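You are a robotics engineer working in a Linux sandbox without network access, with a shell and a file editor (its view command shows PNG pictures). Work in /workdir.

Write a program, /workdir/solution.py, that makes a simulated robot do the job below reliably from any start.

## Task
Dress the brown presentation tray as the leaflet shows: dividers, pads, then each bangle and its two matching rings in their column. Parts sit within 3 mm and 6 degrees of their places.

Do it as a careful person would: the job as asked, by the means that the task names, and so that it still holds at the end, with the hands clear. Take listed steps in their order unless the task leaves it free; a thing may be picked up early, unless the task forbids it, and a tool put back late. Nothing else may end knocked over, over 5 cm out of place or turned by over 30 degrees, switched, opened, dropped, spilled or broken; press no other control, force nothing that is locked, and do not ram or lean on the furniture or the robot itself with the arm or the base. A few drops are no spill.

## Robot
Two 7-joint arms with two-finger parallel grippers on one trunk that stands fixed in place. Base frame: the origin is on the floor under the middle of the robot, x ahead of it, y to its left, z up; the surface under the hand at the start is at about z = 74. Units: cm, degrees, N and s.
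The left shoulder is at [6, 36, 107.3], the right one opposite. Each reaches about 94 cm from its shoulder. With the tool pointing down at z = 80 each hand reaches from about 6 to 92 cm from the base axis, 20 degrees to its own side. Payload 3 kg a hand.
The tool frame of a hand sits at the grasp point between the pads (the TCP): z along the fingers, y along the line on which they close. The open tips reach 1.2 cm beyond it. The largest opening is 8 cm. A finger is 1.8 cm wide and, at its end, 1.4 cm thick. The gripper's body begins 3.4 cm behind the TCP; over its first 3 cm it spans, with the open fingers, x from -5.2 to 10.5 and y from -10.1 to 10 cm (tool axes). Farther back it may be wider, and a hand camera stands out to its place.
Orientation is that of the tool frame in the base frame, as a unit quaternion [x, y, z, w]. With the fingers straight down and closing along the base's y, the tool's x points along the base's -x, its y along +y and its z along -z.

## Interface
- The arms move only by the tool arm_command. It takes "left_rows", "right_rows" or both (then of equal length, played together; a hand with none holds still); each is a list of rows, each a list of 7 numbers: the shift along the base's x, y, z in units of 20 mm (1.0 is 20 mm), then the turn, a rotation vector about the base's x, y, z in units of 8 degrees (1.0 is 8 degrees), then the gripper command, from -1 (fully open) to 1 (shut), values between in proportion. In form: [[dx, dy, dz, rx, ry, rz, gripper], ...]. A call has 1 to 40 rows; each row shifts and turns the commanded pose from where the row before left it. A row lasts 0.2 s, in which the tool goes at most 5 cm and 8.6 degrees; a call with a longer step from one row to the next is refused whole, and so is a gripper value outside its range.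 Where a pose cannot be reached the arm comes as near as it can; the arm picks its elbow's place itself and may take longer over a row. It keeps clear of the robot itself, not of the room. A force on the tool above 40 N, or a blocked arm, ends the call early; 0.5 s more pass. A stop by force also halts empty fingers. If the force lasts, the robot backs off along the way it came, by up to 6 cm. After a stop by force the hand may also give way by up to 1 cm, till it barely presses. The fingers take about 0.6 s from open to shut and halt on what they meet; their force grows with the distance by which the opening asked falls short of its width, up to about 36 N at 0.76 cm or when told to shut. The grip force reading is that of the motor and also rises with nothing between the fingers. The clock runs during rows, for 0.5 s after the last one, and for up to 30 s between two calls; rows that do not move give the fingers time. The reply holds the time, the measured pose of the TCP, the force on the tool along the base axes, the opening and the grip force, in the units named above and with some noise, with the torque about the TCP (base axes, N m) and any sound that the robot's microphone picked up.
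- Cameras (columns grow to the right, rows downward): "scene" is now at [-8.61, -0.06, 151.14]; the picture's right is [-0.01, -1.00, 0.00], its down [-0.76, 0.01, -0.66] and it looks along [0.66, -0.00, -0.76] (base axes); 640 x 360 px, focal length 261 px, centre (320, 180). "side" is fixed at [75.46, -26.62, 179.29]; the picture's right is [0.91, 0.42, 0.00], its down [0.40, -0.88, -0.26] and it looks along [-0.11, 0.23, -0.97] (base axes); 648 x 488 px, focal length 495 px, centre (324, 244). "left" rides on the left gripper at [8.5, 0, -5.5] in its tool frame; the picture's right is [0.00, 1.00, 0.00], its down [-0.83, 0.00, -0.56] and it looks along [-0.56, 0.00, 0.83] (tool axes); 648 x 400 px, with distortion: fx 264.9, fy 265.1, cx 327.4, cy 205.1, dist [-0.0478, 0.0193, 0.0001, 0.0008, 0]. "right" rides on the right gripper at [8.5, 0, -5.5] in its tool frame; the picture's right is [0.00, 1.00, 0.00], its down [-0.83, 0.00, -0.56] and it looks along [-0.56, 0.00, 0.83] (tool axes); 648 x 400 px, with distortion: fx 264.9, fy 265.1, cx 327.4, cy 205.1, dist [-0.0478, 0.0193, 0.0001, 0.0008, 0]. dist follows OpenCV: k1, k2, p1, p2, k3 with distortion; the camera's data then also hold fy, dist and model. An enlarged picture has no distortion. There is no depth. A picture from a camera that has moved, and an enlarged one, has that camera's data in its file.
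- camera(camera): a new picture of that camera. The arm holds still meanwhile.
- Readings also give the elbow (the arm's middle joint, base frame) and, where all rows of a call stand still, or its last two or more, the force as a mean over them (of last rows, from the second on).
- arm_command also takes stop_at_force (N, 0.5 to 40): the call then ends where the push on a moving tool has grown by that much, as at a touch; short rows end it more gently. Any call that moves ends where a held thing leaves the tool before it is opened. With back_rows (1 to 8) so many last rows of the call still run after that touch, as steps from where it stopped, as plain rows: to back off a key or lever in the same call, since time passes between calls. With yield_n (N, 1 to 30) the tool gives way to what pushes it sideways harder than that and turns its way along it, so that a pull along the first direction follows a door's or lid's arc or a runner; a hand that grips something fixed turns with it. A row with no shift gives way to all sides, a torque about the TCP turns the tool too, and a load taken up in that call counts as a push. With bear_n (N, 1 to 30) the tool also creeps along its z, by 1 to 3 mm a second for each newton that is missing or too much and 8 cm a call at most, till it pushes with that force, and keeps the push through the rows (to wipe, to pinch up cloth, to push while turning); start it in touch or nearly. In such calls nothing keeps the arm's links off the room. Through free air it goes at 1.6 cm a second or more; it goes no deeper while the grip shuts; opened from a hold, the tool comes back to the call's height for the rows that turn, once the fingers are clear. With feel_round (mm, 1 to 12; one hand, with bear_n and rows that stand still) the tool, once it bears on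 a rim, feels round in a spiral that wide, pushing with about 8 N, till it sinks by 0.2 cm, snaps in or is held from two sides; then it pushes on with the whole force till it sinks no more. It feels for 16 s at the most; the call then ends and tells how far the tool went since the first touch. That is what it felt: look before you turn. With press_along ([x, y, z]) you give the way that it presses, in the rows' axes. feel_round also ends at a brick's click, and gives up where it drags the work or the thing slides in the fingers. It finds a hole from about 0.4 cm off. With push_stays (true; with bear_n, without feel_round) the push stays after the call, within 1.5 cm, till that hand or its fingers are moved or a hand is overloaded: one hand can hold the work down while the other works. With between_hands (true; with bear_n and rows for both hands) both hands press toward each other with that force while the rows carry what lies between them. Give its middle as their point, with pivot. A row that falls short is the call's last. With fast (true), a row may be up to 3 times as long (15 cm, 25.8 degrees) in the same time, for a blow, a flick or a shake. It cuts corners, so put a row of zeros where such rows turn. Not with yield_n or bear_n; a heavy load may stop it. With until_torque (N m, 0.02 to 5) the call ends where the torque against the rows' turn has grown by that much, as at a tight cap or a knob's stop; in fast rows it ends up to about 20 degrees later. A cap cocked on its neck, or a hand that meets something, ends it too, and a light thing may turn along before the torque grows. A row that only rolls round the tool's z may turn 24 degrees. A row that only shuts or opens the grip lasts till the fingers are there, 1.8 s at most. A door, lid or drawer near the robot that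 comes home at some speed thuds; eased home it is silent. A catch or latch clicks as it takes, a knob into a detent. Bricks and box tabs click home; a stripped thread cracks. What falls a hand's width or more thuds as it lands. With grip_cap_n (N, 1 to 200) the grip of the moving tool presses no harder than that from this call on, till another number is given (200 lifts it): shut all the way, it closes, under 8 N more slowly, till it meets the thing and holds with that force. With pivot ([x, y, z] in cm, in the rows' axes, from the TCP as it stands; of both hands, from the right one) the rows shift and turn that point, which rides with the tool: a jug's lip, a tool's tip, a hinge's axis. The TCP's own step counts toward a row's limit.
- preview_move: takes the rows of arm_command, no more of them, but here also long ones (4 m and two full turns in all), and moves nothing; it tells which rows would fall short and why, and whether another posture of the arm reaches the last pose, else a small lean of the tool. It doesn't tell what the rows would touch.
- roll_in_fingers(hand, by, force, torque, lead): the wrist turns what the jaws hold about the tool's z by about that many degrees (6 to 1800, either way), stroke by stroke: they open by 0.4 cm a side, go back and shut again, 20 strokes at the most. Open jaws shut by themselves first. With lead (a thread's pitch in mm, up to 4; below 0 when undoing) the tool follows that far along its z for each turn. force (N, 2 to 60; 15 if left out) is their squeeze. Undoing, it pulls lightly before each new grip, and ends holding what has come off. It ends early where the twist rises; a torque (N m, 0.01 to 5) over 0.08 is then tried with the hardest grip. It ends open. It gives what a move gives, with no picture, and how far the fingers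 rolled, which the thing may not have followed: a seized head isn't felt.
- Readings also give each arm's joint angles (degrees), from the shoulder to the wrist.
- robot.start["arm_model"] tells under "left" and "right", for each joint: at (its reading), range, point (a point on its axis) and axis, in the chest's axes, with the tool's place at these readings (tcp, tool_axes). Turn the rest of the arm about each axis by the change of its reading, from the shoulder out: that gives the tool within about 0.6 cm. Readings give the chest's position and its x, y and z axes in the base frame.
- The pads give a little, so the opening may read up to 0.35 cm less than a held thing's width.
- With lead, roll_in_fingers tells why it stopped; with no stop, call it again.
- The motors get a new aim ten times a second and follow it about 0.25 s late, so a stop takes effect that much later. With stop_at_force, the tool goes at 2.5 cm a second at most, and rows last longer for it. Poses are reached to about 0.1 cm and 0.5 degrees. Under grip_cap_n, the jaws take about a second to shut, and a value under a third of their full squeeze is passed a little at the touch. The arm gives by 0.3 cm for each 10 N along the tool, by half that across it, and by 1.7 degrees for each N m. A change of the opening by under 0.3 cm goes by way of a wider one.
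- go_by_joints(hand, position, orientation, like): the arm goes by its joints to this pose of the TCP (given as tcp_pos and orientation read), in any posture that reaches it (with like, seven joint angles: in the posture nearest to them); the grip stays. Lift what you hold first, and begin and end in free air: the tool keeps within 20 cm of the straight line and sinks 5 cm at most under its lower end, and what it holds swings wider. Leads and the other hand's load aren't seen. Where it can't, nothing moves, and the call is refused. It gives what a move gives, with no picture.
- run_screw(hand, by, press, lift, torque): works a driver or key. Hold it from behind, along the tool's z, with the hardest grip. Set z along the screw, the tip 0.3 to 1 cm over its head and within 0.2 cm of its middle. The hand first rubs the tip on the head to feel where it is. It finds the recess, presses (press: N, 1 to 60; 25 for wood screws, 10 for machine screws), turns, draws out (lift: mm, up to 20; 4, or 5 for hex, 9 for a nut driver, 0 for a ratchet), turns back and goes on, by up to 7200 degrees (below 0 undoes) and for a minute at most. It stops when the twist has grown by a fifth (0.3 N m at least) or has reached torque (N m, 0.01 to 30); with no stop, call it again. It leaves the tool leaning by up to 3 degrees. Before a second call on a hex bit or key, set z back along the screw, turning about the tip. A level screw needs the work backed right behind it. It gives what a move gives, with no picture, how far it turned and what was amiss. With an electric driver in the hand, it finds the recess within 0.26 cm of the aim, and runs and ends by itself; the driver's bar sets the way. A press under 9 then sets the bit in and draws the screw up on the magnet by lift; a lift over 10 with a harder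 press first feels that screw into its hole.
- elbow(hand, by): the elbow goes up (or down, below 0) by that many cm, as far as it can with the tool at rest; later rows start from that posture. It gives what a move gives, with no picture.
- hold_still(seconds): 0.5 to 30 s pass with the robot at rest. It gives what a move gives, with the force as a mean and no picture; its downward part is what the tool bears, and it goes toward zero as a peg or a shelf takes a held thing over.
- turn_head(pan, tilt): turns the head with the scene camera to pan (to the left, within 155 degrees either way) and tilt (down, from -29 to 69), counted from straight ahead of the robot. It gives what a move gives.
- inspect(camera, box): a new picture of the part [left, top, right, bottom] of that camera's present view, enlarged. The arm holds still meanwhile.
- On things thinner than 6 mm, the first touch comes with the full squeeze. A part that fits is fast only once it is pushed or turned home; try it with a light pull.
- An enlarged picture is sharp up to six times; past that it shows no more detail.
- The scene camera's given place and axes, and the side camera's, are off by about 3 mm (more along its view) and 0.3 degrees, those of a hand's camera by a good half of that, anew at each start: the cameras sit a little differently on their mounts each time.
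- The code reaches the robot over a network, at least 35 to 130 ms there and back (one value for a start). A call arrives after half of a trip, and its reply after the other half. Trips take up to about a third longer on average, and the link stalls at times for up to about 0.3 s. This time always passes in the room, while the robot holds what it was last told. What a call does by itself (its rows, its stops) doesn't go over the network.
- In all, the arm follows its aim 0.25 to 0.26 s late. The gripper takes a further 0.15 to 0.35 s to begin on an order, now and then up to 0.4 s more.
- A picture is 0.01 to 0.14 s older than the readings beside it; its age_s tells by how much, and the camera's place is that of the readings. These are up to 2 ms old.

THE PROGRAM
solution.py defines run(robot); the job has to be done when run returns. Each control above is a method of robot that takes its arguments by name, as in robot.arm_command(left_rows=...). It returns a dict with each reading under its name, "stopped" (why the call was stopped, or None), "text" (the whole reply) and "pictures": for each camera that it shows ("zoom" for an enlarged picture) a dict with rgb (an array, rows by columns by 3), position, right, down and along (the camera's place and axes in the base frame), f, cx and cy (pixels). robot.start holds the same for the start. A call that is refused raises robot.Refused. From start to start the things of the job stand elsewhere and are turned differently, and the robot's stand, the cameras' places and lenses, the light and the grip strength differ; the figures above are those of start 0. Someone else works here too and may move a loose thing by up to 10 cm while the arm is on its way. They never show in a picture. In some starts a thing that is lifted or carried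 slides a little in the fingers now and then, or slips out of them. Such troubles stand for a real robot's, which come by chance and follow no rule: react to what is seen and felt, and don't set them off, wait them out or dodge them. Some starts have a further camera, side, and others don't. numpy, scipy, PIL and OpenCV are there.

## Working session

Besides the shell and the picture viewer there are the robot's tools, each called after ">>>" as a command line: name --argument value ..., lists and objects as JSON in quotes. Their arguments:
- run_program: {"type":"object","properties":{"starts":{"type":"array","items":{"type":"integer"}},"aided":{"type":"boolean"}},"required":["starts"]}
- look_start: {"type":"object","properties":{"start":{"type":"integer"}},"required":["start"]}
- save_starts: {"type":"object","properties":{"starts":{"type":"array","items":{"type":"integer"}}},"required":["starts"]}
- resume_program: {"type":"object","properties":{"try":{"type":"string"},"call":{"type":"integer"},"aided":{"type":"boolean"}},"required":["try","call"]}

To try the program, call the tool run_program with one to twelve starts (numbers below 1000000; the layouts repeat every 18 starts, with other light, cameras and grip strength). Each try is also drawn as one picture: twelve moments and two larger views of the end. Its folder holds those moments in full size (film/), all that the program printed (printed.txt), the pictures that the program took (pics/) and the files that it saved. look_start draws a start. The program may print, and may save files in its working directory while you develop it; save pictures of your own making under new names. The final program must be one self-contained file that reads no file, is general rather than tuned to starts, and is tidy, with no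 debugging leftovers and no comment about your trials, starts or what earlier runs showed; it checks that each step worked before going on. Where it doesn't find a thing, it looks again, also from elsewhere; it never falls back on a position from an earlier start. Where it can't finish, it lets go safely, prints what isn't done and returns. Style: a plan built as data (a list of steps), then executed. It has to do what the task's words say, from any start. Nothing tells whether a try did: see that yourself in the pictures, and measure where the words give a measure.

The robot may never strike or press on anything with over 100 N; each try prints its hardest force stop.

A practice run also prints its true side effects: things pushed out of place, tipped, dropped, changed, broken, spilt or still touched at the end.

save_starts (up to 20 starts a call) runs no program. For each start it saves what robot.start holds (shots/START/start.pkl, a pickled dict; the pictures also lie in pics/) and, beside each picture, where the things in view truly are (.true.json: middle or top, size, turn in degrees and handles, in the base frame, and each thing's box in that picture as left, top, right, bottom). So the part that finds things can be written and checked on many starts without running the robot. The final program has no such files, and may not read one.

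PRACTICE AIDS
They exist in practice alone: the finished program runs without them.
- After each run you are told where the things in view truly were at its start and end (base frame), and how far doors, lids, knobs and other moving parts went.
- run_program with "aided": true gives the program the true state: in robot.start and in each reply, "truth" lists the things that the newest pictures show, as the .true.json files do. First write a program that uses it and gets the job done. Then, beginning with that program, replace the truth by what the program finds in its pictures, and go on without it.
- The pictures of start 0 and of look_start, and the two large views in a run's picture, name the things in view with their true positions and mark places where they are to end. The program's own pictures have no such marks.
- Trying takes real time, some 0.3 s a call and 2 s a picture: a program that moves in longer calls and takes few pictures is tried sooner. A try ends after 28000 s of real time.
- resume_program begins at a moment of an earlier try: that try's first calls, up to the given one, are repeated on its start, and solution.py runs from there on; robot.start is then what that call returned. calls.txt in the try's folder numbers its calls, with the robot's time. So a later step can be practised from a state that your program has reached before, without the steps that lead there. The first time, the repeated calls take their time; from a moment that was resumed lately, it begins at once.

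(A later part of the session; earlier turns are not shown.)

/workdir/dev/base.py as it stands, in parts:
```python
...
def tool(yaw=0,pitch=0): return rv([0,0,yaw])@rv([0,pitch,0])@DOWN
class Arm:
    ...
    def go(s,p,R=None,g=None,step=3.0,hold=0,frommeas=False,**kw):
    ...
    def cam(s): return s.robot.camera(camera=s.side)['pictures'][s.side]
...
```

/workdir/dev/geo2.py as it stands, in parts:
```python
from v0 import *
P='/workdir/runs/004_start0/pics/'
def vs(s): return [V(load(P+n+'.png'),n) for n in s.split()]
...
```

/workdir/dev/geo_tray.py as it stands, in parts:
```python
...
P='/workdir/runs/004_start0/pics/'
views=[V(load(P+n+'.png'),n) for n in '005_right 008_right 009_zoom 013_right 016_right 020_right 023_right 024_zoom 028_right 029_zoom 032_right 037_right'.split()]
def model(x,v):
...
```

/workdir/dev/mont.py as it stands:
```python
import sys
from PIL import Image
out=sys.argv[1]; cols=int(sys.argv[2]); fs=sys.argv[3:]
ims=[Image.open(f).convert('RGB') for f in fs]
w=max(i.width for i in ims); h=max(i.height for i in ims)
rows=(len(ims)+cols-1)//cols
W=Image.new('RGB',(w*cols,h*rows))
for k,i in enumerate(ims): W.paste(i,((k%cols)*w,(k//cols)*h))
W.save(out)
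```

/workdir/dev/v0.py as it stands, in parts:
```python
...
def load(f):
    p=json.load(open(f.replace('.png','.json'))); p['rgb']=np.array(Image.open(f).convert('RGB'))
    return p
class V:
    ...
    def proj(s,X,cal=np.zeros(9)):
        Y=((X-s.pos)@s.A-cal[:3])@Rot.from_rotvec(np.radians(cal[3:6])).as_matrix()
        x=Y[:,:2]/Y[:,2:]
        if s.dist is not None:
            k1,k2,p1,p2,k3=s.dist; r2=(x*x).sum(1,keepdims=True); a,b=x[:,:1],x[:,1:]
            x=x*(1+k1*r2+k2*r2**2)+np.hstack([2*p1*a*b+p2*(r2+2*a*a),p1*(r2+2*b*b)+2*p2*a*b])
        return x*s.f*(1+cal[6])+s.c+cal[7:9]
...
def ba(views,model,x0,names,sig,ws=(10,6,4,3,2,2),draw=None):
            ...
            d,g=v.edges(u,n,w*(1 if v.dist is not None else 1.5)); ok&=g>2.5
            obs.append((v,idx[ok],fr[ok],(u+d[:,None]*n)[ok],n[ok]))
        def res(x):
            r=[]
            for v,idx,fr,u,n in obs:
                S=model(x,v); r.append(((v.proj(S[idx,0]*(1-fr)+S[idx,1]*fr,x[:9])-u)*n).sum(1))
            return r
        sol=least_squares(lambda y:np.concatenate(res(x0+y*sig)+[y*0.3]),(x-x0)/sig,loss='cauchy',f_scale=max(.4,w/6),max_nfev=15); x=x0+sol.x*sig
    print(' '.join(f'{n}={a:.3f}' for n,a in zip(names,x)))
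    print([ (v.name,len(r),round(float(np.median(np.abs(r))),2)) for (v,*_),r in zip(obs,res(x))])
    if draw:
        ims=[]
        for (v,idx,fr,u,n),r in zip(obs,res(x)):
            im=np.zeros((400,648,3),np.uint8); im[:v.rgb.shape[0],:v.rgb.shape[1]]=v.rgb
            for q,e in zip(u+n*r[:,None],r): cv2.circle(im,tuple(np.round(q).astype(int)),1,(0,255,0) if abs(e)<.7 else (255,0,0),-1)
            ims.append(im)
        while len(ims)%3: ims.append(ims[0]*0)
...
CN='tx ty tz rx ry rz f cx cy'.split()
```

View /workdir/dev/m1.png

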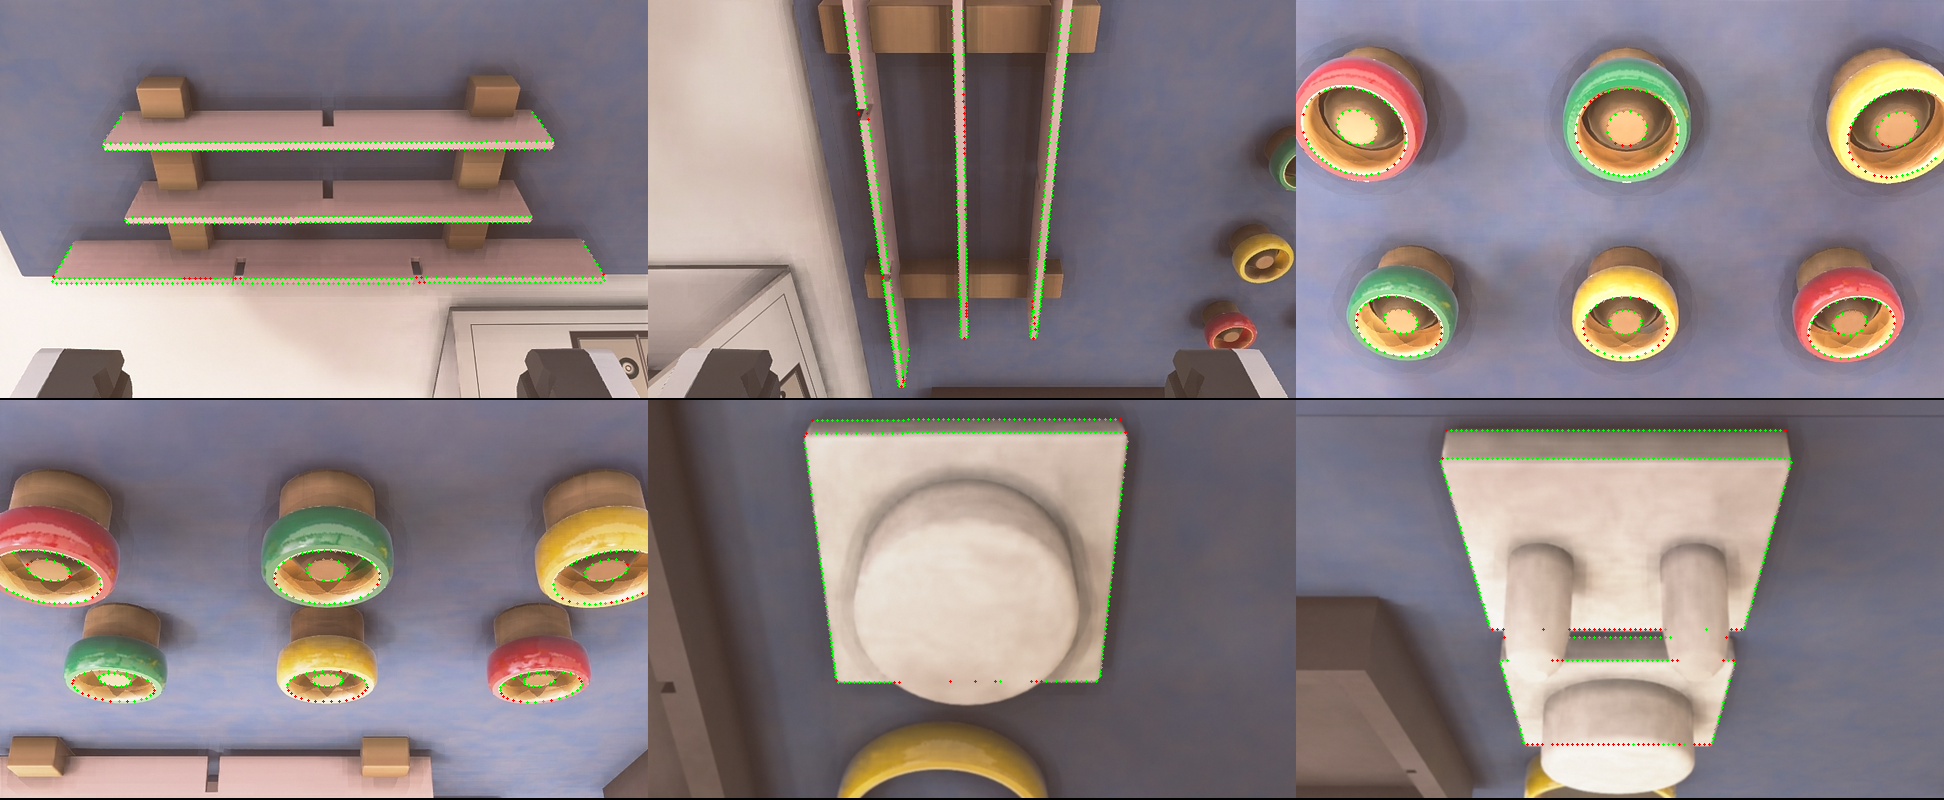

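```bash
mkdir -p /workdir/src; cd /workdir/src; cat > a_geom.py <<'E'
import itertools
from collections import namedtuple

import cv2
import numpy as np
from scipy.spatial.transform import Rotation


# ------------------------------------------------------------------ poses (4 x 4; cm and degrees)

def turn(vector):
    return Rotation.from_rotvec(vector, degrees=True).as_matrix()


def turn_vector(matrix):
    return Rotation.from_matrix(matrix).as_rotvec(degrees=True)


def pose(place=(0, 0, 0), axes=None, yaw=0.0):
    T = np.eye(4)
    T[:3, :3] = turn([0, 0, yaw]) if axes is None else axes
    T[:3, 3] = place
    return T


def inverse(T):
    return pose(-T[:3, :3].T @ T[:3, 3], T[:3, :3].T)


def apply(T, points):
    return np.asarray(points, float) @ T[:3, :3].T + T[:3, 3]


def nudged(T, step):
    """T moved by a shift and a turn vector, both in its own axes."""
    return T @ pose(step[:3], turn(step[3:]))


def shifted(T, shift):
    return pose(shift) @ T


def difference(A, B):
    """The step for which nudged(A, step) is B."""
    D = inverse(A) @ B
    return np.r_[D[:3, 3], turn_vector(D[:3, :3])]


def yaw_of(T):
    return float(np.degrees(np.arctan2(T[1, 0] - T[0, 1], T[0, 0] + T[1, 1])))


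def tilt_of(T):
    return float(np.degrees(np.arccos(np.clip(abs(T[2, 2]), 0, 1))))


def wrapped(angle, period=360.0):
    return (angle + period / 2) % period - period / 2


def unit(v):
    return v / (np.linalg.norm(v, axis=-1, keepdims=True) + 1e-12)


def span(low, high, step):
    return np.linspace(low, high, int(np.ceil((high - low) / step - 1e-9)) + 1)


def grid(*axes):
    return np.stack(np.meshgrid(*axes, indexing="ij"), -1).reshape(-1, len(axes))


# ------------------------------------------------------------------ shapes

class Box:
    def __init__(self, x, y, z):
        self.low, self.high = np.sort(np.array([x, y, z], float), axis=1).T

    def holds(self, points, margin=0.0):
        return ((points > self.low - margin) & (points < self.high + margin)).all(-1)

    def edges(self, spacing):
        """Rows of: point, direction, the normals on either side, sharpness, length."""
        rows, axes = [], np.eye(3)
        middle, half = (self.low + self.high) / 2, (self.high - self.low) / 2
        for k, a, b in itertools.product(range(3), (-1, 1), (-1, 1)):
            n1, n2 = a * axes[(k + 1) % 3], b * axes[(k + 2) % 3]
            count = max(1, round(2 * half[k] / spacing))
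            for t in (np.arange(count) + 0.5) / count * 2 - 1:
                rows.append(np.r_[middle + (n1 + n2 + t * axes[k]) * half, axes[k], n1, n2, 1, 2 * half[k] / count])
        return np.array(rows)

    def skin(self, spacing):
        points = grid(*[span(a, b, spacing) for a, b in zip(self.low, self.high)])
        return points[~self.holds(points, -1e-6)]


class Lathe:
    """A body of revolution about z. Its profile of (radius, z) runs counter-clockwise."""

    def __init__(self, profile, y=0.0, smooth=()):
        self.profile, self.axis, self.smooth = np.array(profile, float), np.array([0, y, 0.0]), smooth
        radius, z = self.profile[:, 0].max(), self.profile[:, 1]
        self.low, self.high = self.axis + [-radius, -radius, z.min()], self.axis + [radius, radius, z.max()]
        self.sides = np.roll(self.profile, -1, 0) - self.profile
        self.normals = unit(self.sides[:, ::-1] * [1, -1])

    def holds(self, points, margin=0.0):
        r, z = np.hypot(points[..., 0], points[..., 1] - self.axis[1]), points[..., 2]
        inside = np.ones(r.shape, bool)
        for start, side, normal in zip(self.profile, self.sides, self.normals):
            if start[0] > 0 or side[0] > 0:
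                inside &= (r - start[0]) * normal[0] + (z - start[1]) * normal[1] < margin
        return inside

    @staticmethod
    def spun(pair, angles):
        return np.stack([pair[0] * np.cos(angles), pair[0] * np.sin(angles), np.full(len(angles), pair[1])], 1)

    def edges(self, spacing):
        count = 8 * max(5, round(self.high[0] * np.pi / 4 / spacing))
        angles, half, ones = np.arange(count) * 2 * np.pi / count, np.pi / count, np.ones((count, 1))
        rows = []
        for k, (corner, side, normal) in enumerate(zip(self.profile, self.sides, self.normals)):
            if corner[0] > 0:
                rows.append(np.hstack([self.axis + self.spun(corner, angles), self.spun((1, 0), angles + np.pi / 2),
                                       self.spun(self.normals[k - 1], angles), self.spun(normal, angles),
                                       ones * (k not in self.smooth), ones * 2 * half * corner[0]]))
            if corner[0] > 0 and normal[0] > 0.1:
                pieces = max(1, round(np.linalg.norm(side) / spacing))
                for t in (np.arange(pieces) + 0.5) / pieces:
                    rows.append(np.hstack([self.axis + self.spun(corner + t * side, angles), self.spun(unit(side), angles),
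                                           self.spun(normal, angles - half), self.spun(normal, angles + half),
                                           ones * 0, ones * np.linalg.norm(side) / pieces]))
        return np.vstack(rows)

    def skin(self, spacing):
        rows = []
        for corner, side in zip(self.profile, self.sides):
            for t in span(0, 1, spacing / np.linalg.norm(side))[:-1]:
                pair = corner + t * side
                rows.append(self.axis + self.spun(pair, span(0, 2 * np.pi, spacing / max(pair[0], spacing))[:-1]))
        return np.vstack(rows)


class Shape:
    """A union of solids, with the edges that a camera can see of it."""

    def __init__(self, solids, spacing=0.15, keep=None):
        self.solids = solids
        self.low = np.min([s.low for s in solids], 0)
        self.high = np.max([s.high for s in solids], 0)
        self.corners = grid(*zip(self.low, self.high))
        self.skin = np.vstack([s.skin(0.3) for s in solids])
        rows = np.vstack([s.edges(spacing) for s in solids])
        point, n1, n2 = rows[:, 0:3], rows[:, 6:9], rows[:, 9:12]
        free = np.ones(len(rows), bool)
        for a, b in ((n1, n2), (n2, n1)):
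            free &= ~self.holds(point + 0.02 * a - 0.01 * b) & ~self.holds(point + 0.02 * a + 0.01 * b)
        self.rows = rows[free if keep is None else free & keep(point)]

    def holds(self, points, margin=0.0):
        inside = np.zeros(points.shape[:-1], bool)
        for solid in self.solids:
            inside |= solid.holds(points, margin)
        return inside

    def hides(self, points, eye, margin):
        """Whether the shape, grown by margin, lies between each point and the eye."""
        hidden = np.zeros(len(points), bool)
        ray = eye - points + 1e-9
        for solid in self.solids:
            a, b = (solid.low - margin - points) / ray, (solid.high + margin - points) / ray
            enter, leave = np.maximum(np.minimum(a, b).max(1), 0), np.minimum(np.maximum(a, b).min(1), 1)
            hit = np.flatnonzero((enter < leave) & ~hidden)
            if len(hit) and isinstance(solid, Lathe):
                t = np.linspace(enter[hit], leave[hit], 32).T
                hit = hit[solid.holds(points[hit, None] + t[..., None] * ray[hit, None], margin).any(1)]
            hidden[hit] = True
        return hidden

    def outline(self, eye, count):
        """About count points, evenly spread on the edges seen from the eye, and their directions."""
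        point, along, n1, n2, sharp, length = np.split(self.rows, [3, 6, 9, 12, 13], 1)
        sight = unit(eye - point)
        f1, f2 = (sight * n1).sum(1), (sight * n2).sum(1)
        seen = ((f1 > 0) != (f2 > 0)) | ((sharp[:, 0] > 0) & (np.minimum(f1, f2) > 0.03))
        seen = np.flatnonzero(seen)
        seen = seen[~self.hides(point[seen], eye, -0.025)]
        run = np.cumsum(length[seen, 0] * np.linalg.norm(np.cross(along[seen], sight[seen]), axis=1))
        seen = seen[np.unique(np.searchsorted(run, (np.arange(count) + 0.5) / count * run[-1]))]
        return point[seen], along[seen], seen

E
cd ../dev; cat > geo3.py <<'E'
import sys; sys.path.insert(0,'../src')
from a_geom import *
from v0 import V,load,CN
from PIL import Image
P='/workdir/runs/004_start0/pics/'
def vs(s): return [V(load(P+n+'.png'),n) for n in s.split()]
CR=np.array([.021,-.15,-.132,.118,-.097,-.068,0,-.5,-.5]); CL=np.array([.049,.169,-.110,-.042,-.031,.091,0,-.5,-.5])
def dims(views,cal,build,x0,names,sig,ws=(5,4,3,2,2,1.5,1.5)):
    x=np.array(x0,float); x0=x.copy(); sig=np.array(sig,float); ims=[]
    for it,w in enumerate(ws):
        base=build(x); alt=[build(x+1e-5*e) for e in np.eye(len(x))]
        J=[];r=[];ims=[]
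        for v in views:
            im=np.zeros((400,648,3),np.uint8); im[:v.rgb.shape[0],:v.rgb.shape[1]]=v.rgb; ims.append(im)
            for k,(S,T) in enumerate(base):
                p,t,idx=S.outline(apply(inverse(T),v.pos),200); u=v.proj(apply(T,p),cal); tt=unit(v.proj(apply(T,p+t*1e-3),cal)-u); n=tt[:,::-1]*[-1,1]
                ok=(u[:,0]>6)&(u[:,0]<642)&(u[:,1]>6)&(u[:,1]<392); d,g=v.edges(u,n,w); ok&=g>2
                J.append(np.stack([((v.proj(apply(a[k][1],a[k][0].rows[idx,:3]),cal)-u)*n).sum(1)/1e-5 if len(a[k][0].rows)==len(S.rows) else 0*d for a in alt],1)[ok]); r.append(d[ok])
                for q,e in zip(u,d): cv2.circle(im,tuple(np.round(q).astype(int)),1,(0,255,0) if abs(e)<.8 else (255,0,0),-1)
        J=np.vstack(J); r=np.concatenate(r); s=np.zeros(len(x))
        for _ in range(10):
            W=1/(1+((r-J@s)/(w/3))**2); s=np.linalg.solve(J.T@(J*W[:,None])+np.diag(1/sig**2),J.T@(W*r)+(x0-x)/sig**2)
        x=x+s
    print(' '.join(f'{n}={a:.3f}' for n,a in zip(names.split(),x)),np.median(abs(r)))
    return ims
def band(ri,rt,ro,h): return Lathe([(ri,-h),(rt,-h),(ro-(ro-rt)*.25,-h*.5),(ro,0),(ro-(ro-rt)*.25,h*.5),(rt,h),(ri,h)],smooth=(1,2,3,4,5))
ims=[]
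ims+=dims(vs('054_zoom 059_zoom'),CL,lambda x:[(Shape([Box((-3.55,3.55),(-3.55,3.55),(x[5],x[6])),Lathe([(0,.5),(x[0],.5),(x[0],x[2]),(x[1],x[3]),(0,x[3])],smooth=(2,3))]),pose([x[4],18.7,75]))],[2.5,2.35,3.0,3.2,65,.1,.95],'r rtop zs ztop X zb zt',[.1,.1,.1,.003,.1,.1,.1])
ims+=dims(vs('063_zoom 068_zoom'),CL,lambda x:[(Shape([Box((-3.55,3.55),(-3.55,3.55),(.15,.95))]+[Lathe([(0,.5),(x[0],.5),(x[0],x[2]),(x[1],x[3]),(0,x[3])],y=k*x[5],smooth=(2,3)) for k in(-1,1)]),pose([x[4],18.7,75]))],[.7,.35,3.2,4,56,1.7],'r rtop zs ztop X py',[.1,.1,.1,.01,.1,.1])
ims+=dims(vs('072_zoom 059_zoom 054_zoom 071_left'),CL,lambda x:[(Shape([band(*x[:4])]),pose([x[4],x[5],75.8]))],[2.9,3.1,3.28,.8,74,17.9],'ri rt ro h X Y',[.1,.1,.1,.01,.1,.1])[:1]
ims+=dims(vs('044_zoom 048_zoom 042_zoom'),CR,lambda x:[(Shape([band(*x[:4])],keep=lambda p:(p[:,2]>0)|(np.hypot(p[:,0],p[:,1])>1.05)),pose([x[4]+a,x[5]+b,x[6]])) for a in(-2.5,2.5) for b in(-5,0,5)],[.92,1.1,1.2,.4,57.92,-23.555,76.345],'ri rt ro h X Y Z',[.1,.1,.1,.05,.1,.1,.1])[:1]
Image.fromarray(np.vstack([np.hstack(ims[:3]),np.hstack(ims[3:6])])).save('m1.png')
# floor height
v=vs('029_zoom')[0]
for z in (75.2,75.3,75.4,75.5,75.6,75.8,77.3): print(z,v.proj(np.array([[67.426+7.35,-2,z-.055]]),CR))
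col=v.rgb[225:295,380:460].astype(float).mean((1,2)); print(np.round(col[:25]))
E
python3 geo3.py
```

```text
r=2.505 rtop=2.341 zs=2.933 ztop=3.199 X=65.031 zb=0.179 zt=0.935 0.20456640422344208
r=0.762 rtop=0.410 zs=3.169 ztop=4.000 X=56.008 py=1.808 0.4244799017906189
ri=2.909 rt=3.216 ro=3.324 h=0.793 X=74.053 Y=17.906 0.4594421312212944
ri=0.929 rt=1.092 ro=1.215 h=0.409 X=57.911 Y=-23.552 Z=76.323 0.48333150427788496
75.2 [[399.09177429 228.80351783]]
75.3 [[399.40975082 231.35267828]]
75.4 [[399.73046221 233.92376372]]
75.5 [[400.05394392 236.51705824]]
75.6 [[400.38023199 239.13285085]]
75.8 [[401.04137457 244.4331117 ]]
77.3 [[406.39470748 287.34981622]]
[89. 87. 85. 83. 80. 79. 78. 77. 77. 76. 77. 75. 67. 67. 68. 68. 69. 70.
 71. 71. 72. 74. 75. 76. 78.]
```

View /workdir/dev/m1.png

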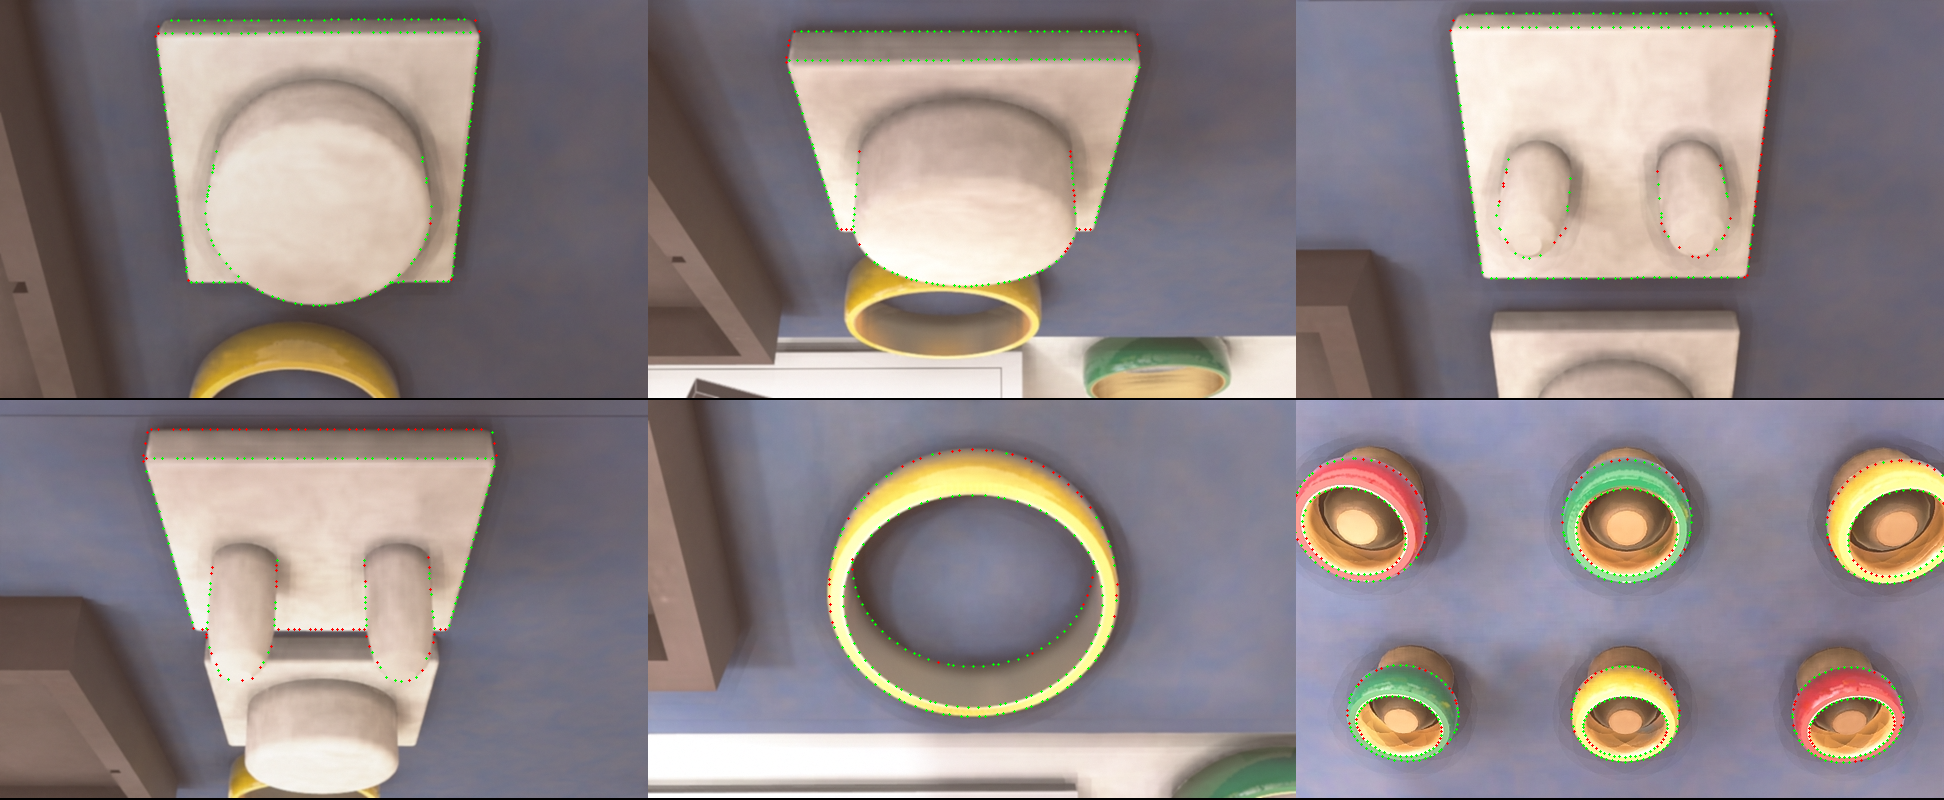

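```bash
cd /workdir/dev; cat > geo4.py <<'E'
import sys; sys.path.insert(0,'../src')
from a_geom import *
from v0 import V,load
P='/workdir/runs/004_start0/pics/'
CR=np.array([.021,-.15,-.132,.118,-.097,-.068,0,-.5,-.5]); CL=np.array([.049,.169,-.110,-.042,-.031,.091,0,-.5,-.5])
def ray(v,uv,cal):
    x=(np.array(uv)-v.c-cal[7:9])/v.f
    if v.dist is not None: x=cv2.undistortPoints(x.reshape(1,1,2),np.eye(3),np.array(v.dist,float)).ravel()
    return v.pos+v.A@cal[:3], v.A@turn(cal[3:6])@np.r_[x,1]
v=V(load(P+'085_zoom.png')); T=pose([50.06,30.08,100.07],Rotation.from_quat([0.001,1,-0.002,0.001]).as_matrix())
for uv in [(175,44),(213,44),(287,46),(288,150),(198,150),(165,150),(213,151),(352,46),(351,150),(424,44),(463,44),(480,150),(0,368),(82,310),(640,330)]:
    o,d=ray(v,uv,CL); o=apply(inverse(T),o); d=d@T[:3,:3]; print(uv,np.round(o+d*(0.9-o[0])/d[0],2))
v=V(load(P+'005_right.png')); print(v.pos)
# leaflet corners from scene + side
P2='/workdir/runs/002_start0/pics/'
a=V(load(P2+'003_zoom.png')); b=V(load(P2+'013_zoom.png')); Z=np.zeros(9)
def tri(*rs):
    A=sum(np.eye(3)-np.outer(unit(d),unit(d)) for o,d in rs); B=sum((np.eye(3)-np.outer(unit(d),unit(d)))@o for o,d in rs); return np.round(np.linalg.solve(A,B),2)
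print('leaflet',tri(ray(a,(95,29),Z),ray(b,(505,13),Z)),tri(ray(a,(113,335),Z),ray(b,(269,62),Z)),tri(ray(a,(507,334),Z),ray(b,(129,414),Z)))
def onz(v,uv,z,cal): o,d=ray(v,uv,cal); return np.round(o+d*(z-o[2])/d[2],2)
print('top right',[onz(a,(524,28),z,Z) for z in(102,103)])
c=V(load(P+'033_zoom.png')); d=V(load(P+'038_zoom.png'))
for z in (76,76.2,76.5): print('rack',z,onz(c,(136,90),z,CR),onz(c,(185,90),z,CR),onz(c,(470,90),z,CR),onz(d,(448,8),z,CR),onz(d,(452,52),z,CR),onz(d,(175,52),z,CR))
print('notch',[ (lambda o,dd:np.round(o+dd*(70.27-o[0])/dd[0],2))(*ray(c,uv,CR)) for uv in[(322,111),(322,126),(333,126),(141,118),(189,118)]])
print('notchL',[ (lambda o,dd:np.round(o+dd*(76.68-o[0])/dd[0],2))(*ray(c,uv,CR)) for uv in[(236,258),(245,258)]])
E
python3 geo4.py
```

```text
(175, 44) [ 0.9  -1.83  0.85]
(213, 44) [ 0.9  -1.35  0.85]
(287, 46) [ 0.9  -0.4   0.81]
(288, 150) [ 0.9  -0.33 -0.66]
(198, 150) [ 0.9  -1.33 -0.66]
(165, 150) [ 0.9  -1.7  -0.66]
(213, 151) [ 0.9  -1.17 -0.67]
(352, 46) [0.9  0.42 0.81]
(351, 150) [ 0.9   0.37 -0.66]
(424, 44) [0.9  1.34 0.84]
(463, 44) [0.9  1.84 0.83]
(480, 150) [ 0.9   1.8  -0.67]
(0, 368) [ 0.9  -2.79 -2.79]
(82, 310) [ 0.9  -2.19 -2.31]
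(640, 330) [ 0.9   2.94 -2.5 ]
[5.242e+01 7.000e-02 9.519e+01]
leaflet [ 96.84  21.08 100.79] [82.1  20.95 74.64] [ 82.95 -20.7   74.02]
top right [array([ 94.17, -20.11, 102.  ]), array([ 92.08, -19.7 , 103.  ])]
rack 76 [ 69.14 -34.35  76.  ] [ 69.14 -32.61  76.  ] [ 69.18 -22.51  76.  ] [ 69.15 -34.23  76.  ] [ 68.82 -32.76  76.  ] [ 78.31 -32.77  76.  ]
rack 76.2 [ 69.05 -34.27  76.2 ] [ 69.06 -32.56  76.2 ] [ 69.09 -22.57  76.2 ] [ 69.2  -34.29  76.2 ] [ 68.87 -32.83  76.2 ] [ 78.25 -32.85  76.2 ]
rack 76.5 [ 68.92 -34.15  76.5 ] [ 68.92 -32.47  76.5 ] [ 68.96 -22.66  76.5 ] [ 69.27 -34.37  76.5 ] [ 68.94 -32.94  76.5 ] [ 78.16 -32.96  76.5 ]
notch [array([ 70.27, -27.77,  75.42]), array([ 70.27, -27.76,  76.61]), array([ 70.27, -27.37,  76.61]), array([ 70.27, -34.43,  75.94]), array([ 70.27, -32.66,  75.95])]
notchL [array([ 76.68, -31.52,  76.54]), array([ 76.68, -31.13,  76.54])]
```

```bash
cd /workdir; cat dev/base.py > solution.py; cat >> solution.py <<'E'
def proj(p, X):
    d=np.array(X)-p['position']
    return np.array([p['cx']+p['f']*(d@p['right'])/(d@p['along']), p['cy']+p['f']*(d@p['down'])/(d@p['along'])])
def run(robot):
    L=Arm(robot,'left'); R=Arm(robot,'right')
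    T=robot.start['truth']
    ld=[t for t in T if t['name']=='long divider']
    c=np.array(ld[0]['centre'])+[-9.4,27.5,0]
    L.go([38,55,112]); R.go([38,-52,112])
    p = robot.camera(camera='scene')['pictures']['scene']
    def zoom(pts):
        uv=np.array([proj(p,c+q) for q in pts])
        b=[*np.floor(uv.min(0)),*np.ceil(uv.max(0))]
        robot.inspect(camera='scene', box=[int(v) for v in b])
    zoom([[12,24,-2],[12,-24,-2],[30,24,27],[30,-24,27]])
    zoom([[-28,50,-2],[-28,8,-2],[25,50,2],[25,8,2]])
    zoom([[-28,18,-2],[-28,-18,-2],[14,18,2],[14,-18,2]])
    zoom([[-18,-10,-2],[-18,-42,-2],[14,-10,2],[14,-42,2]])
    for q in ([-8,30,22],[8,30,22]):
        L.go(c+q,tool()); L.cam()
    L.zoom([165,80,489,280])
    L.go([38,55,112]); R.go(c+[-3,-3,16]); R.cam(); R.go(c+[-5,-25,16]); R.cam()
E
python3 dev/mont.py dev/m1.png 3 runs/003_start{1,4,7}/pics/004_zoom.png
```

```text
(no output)
```

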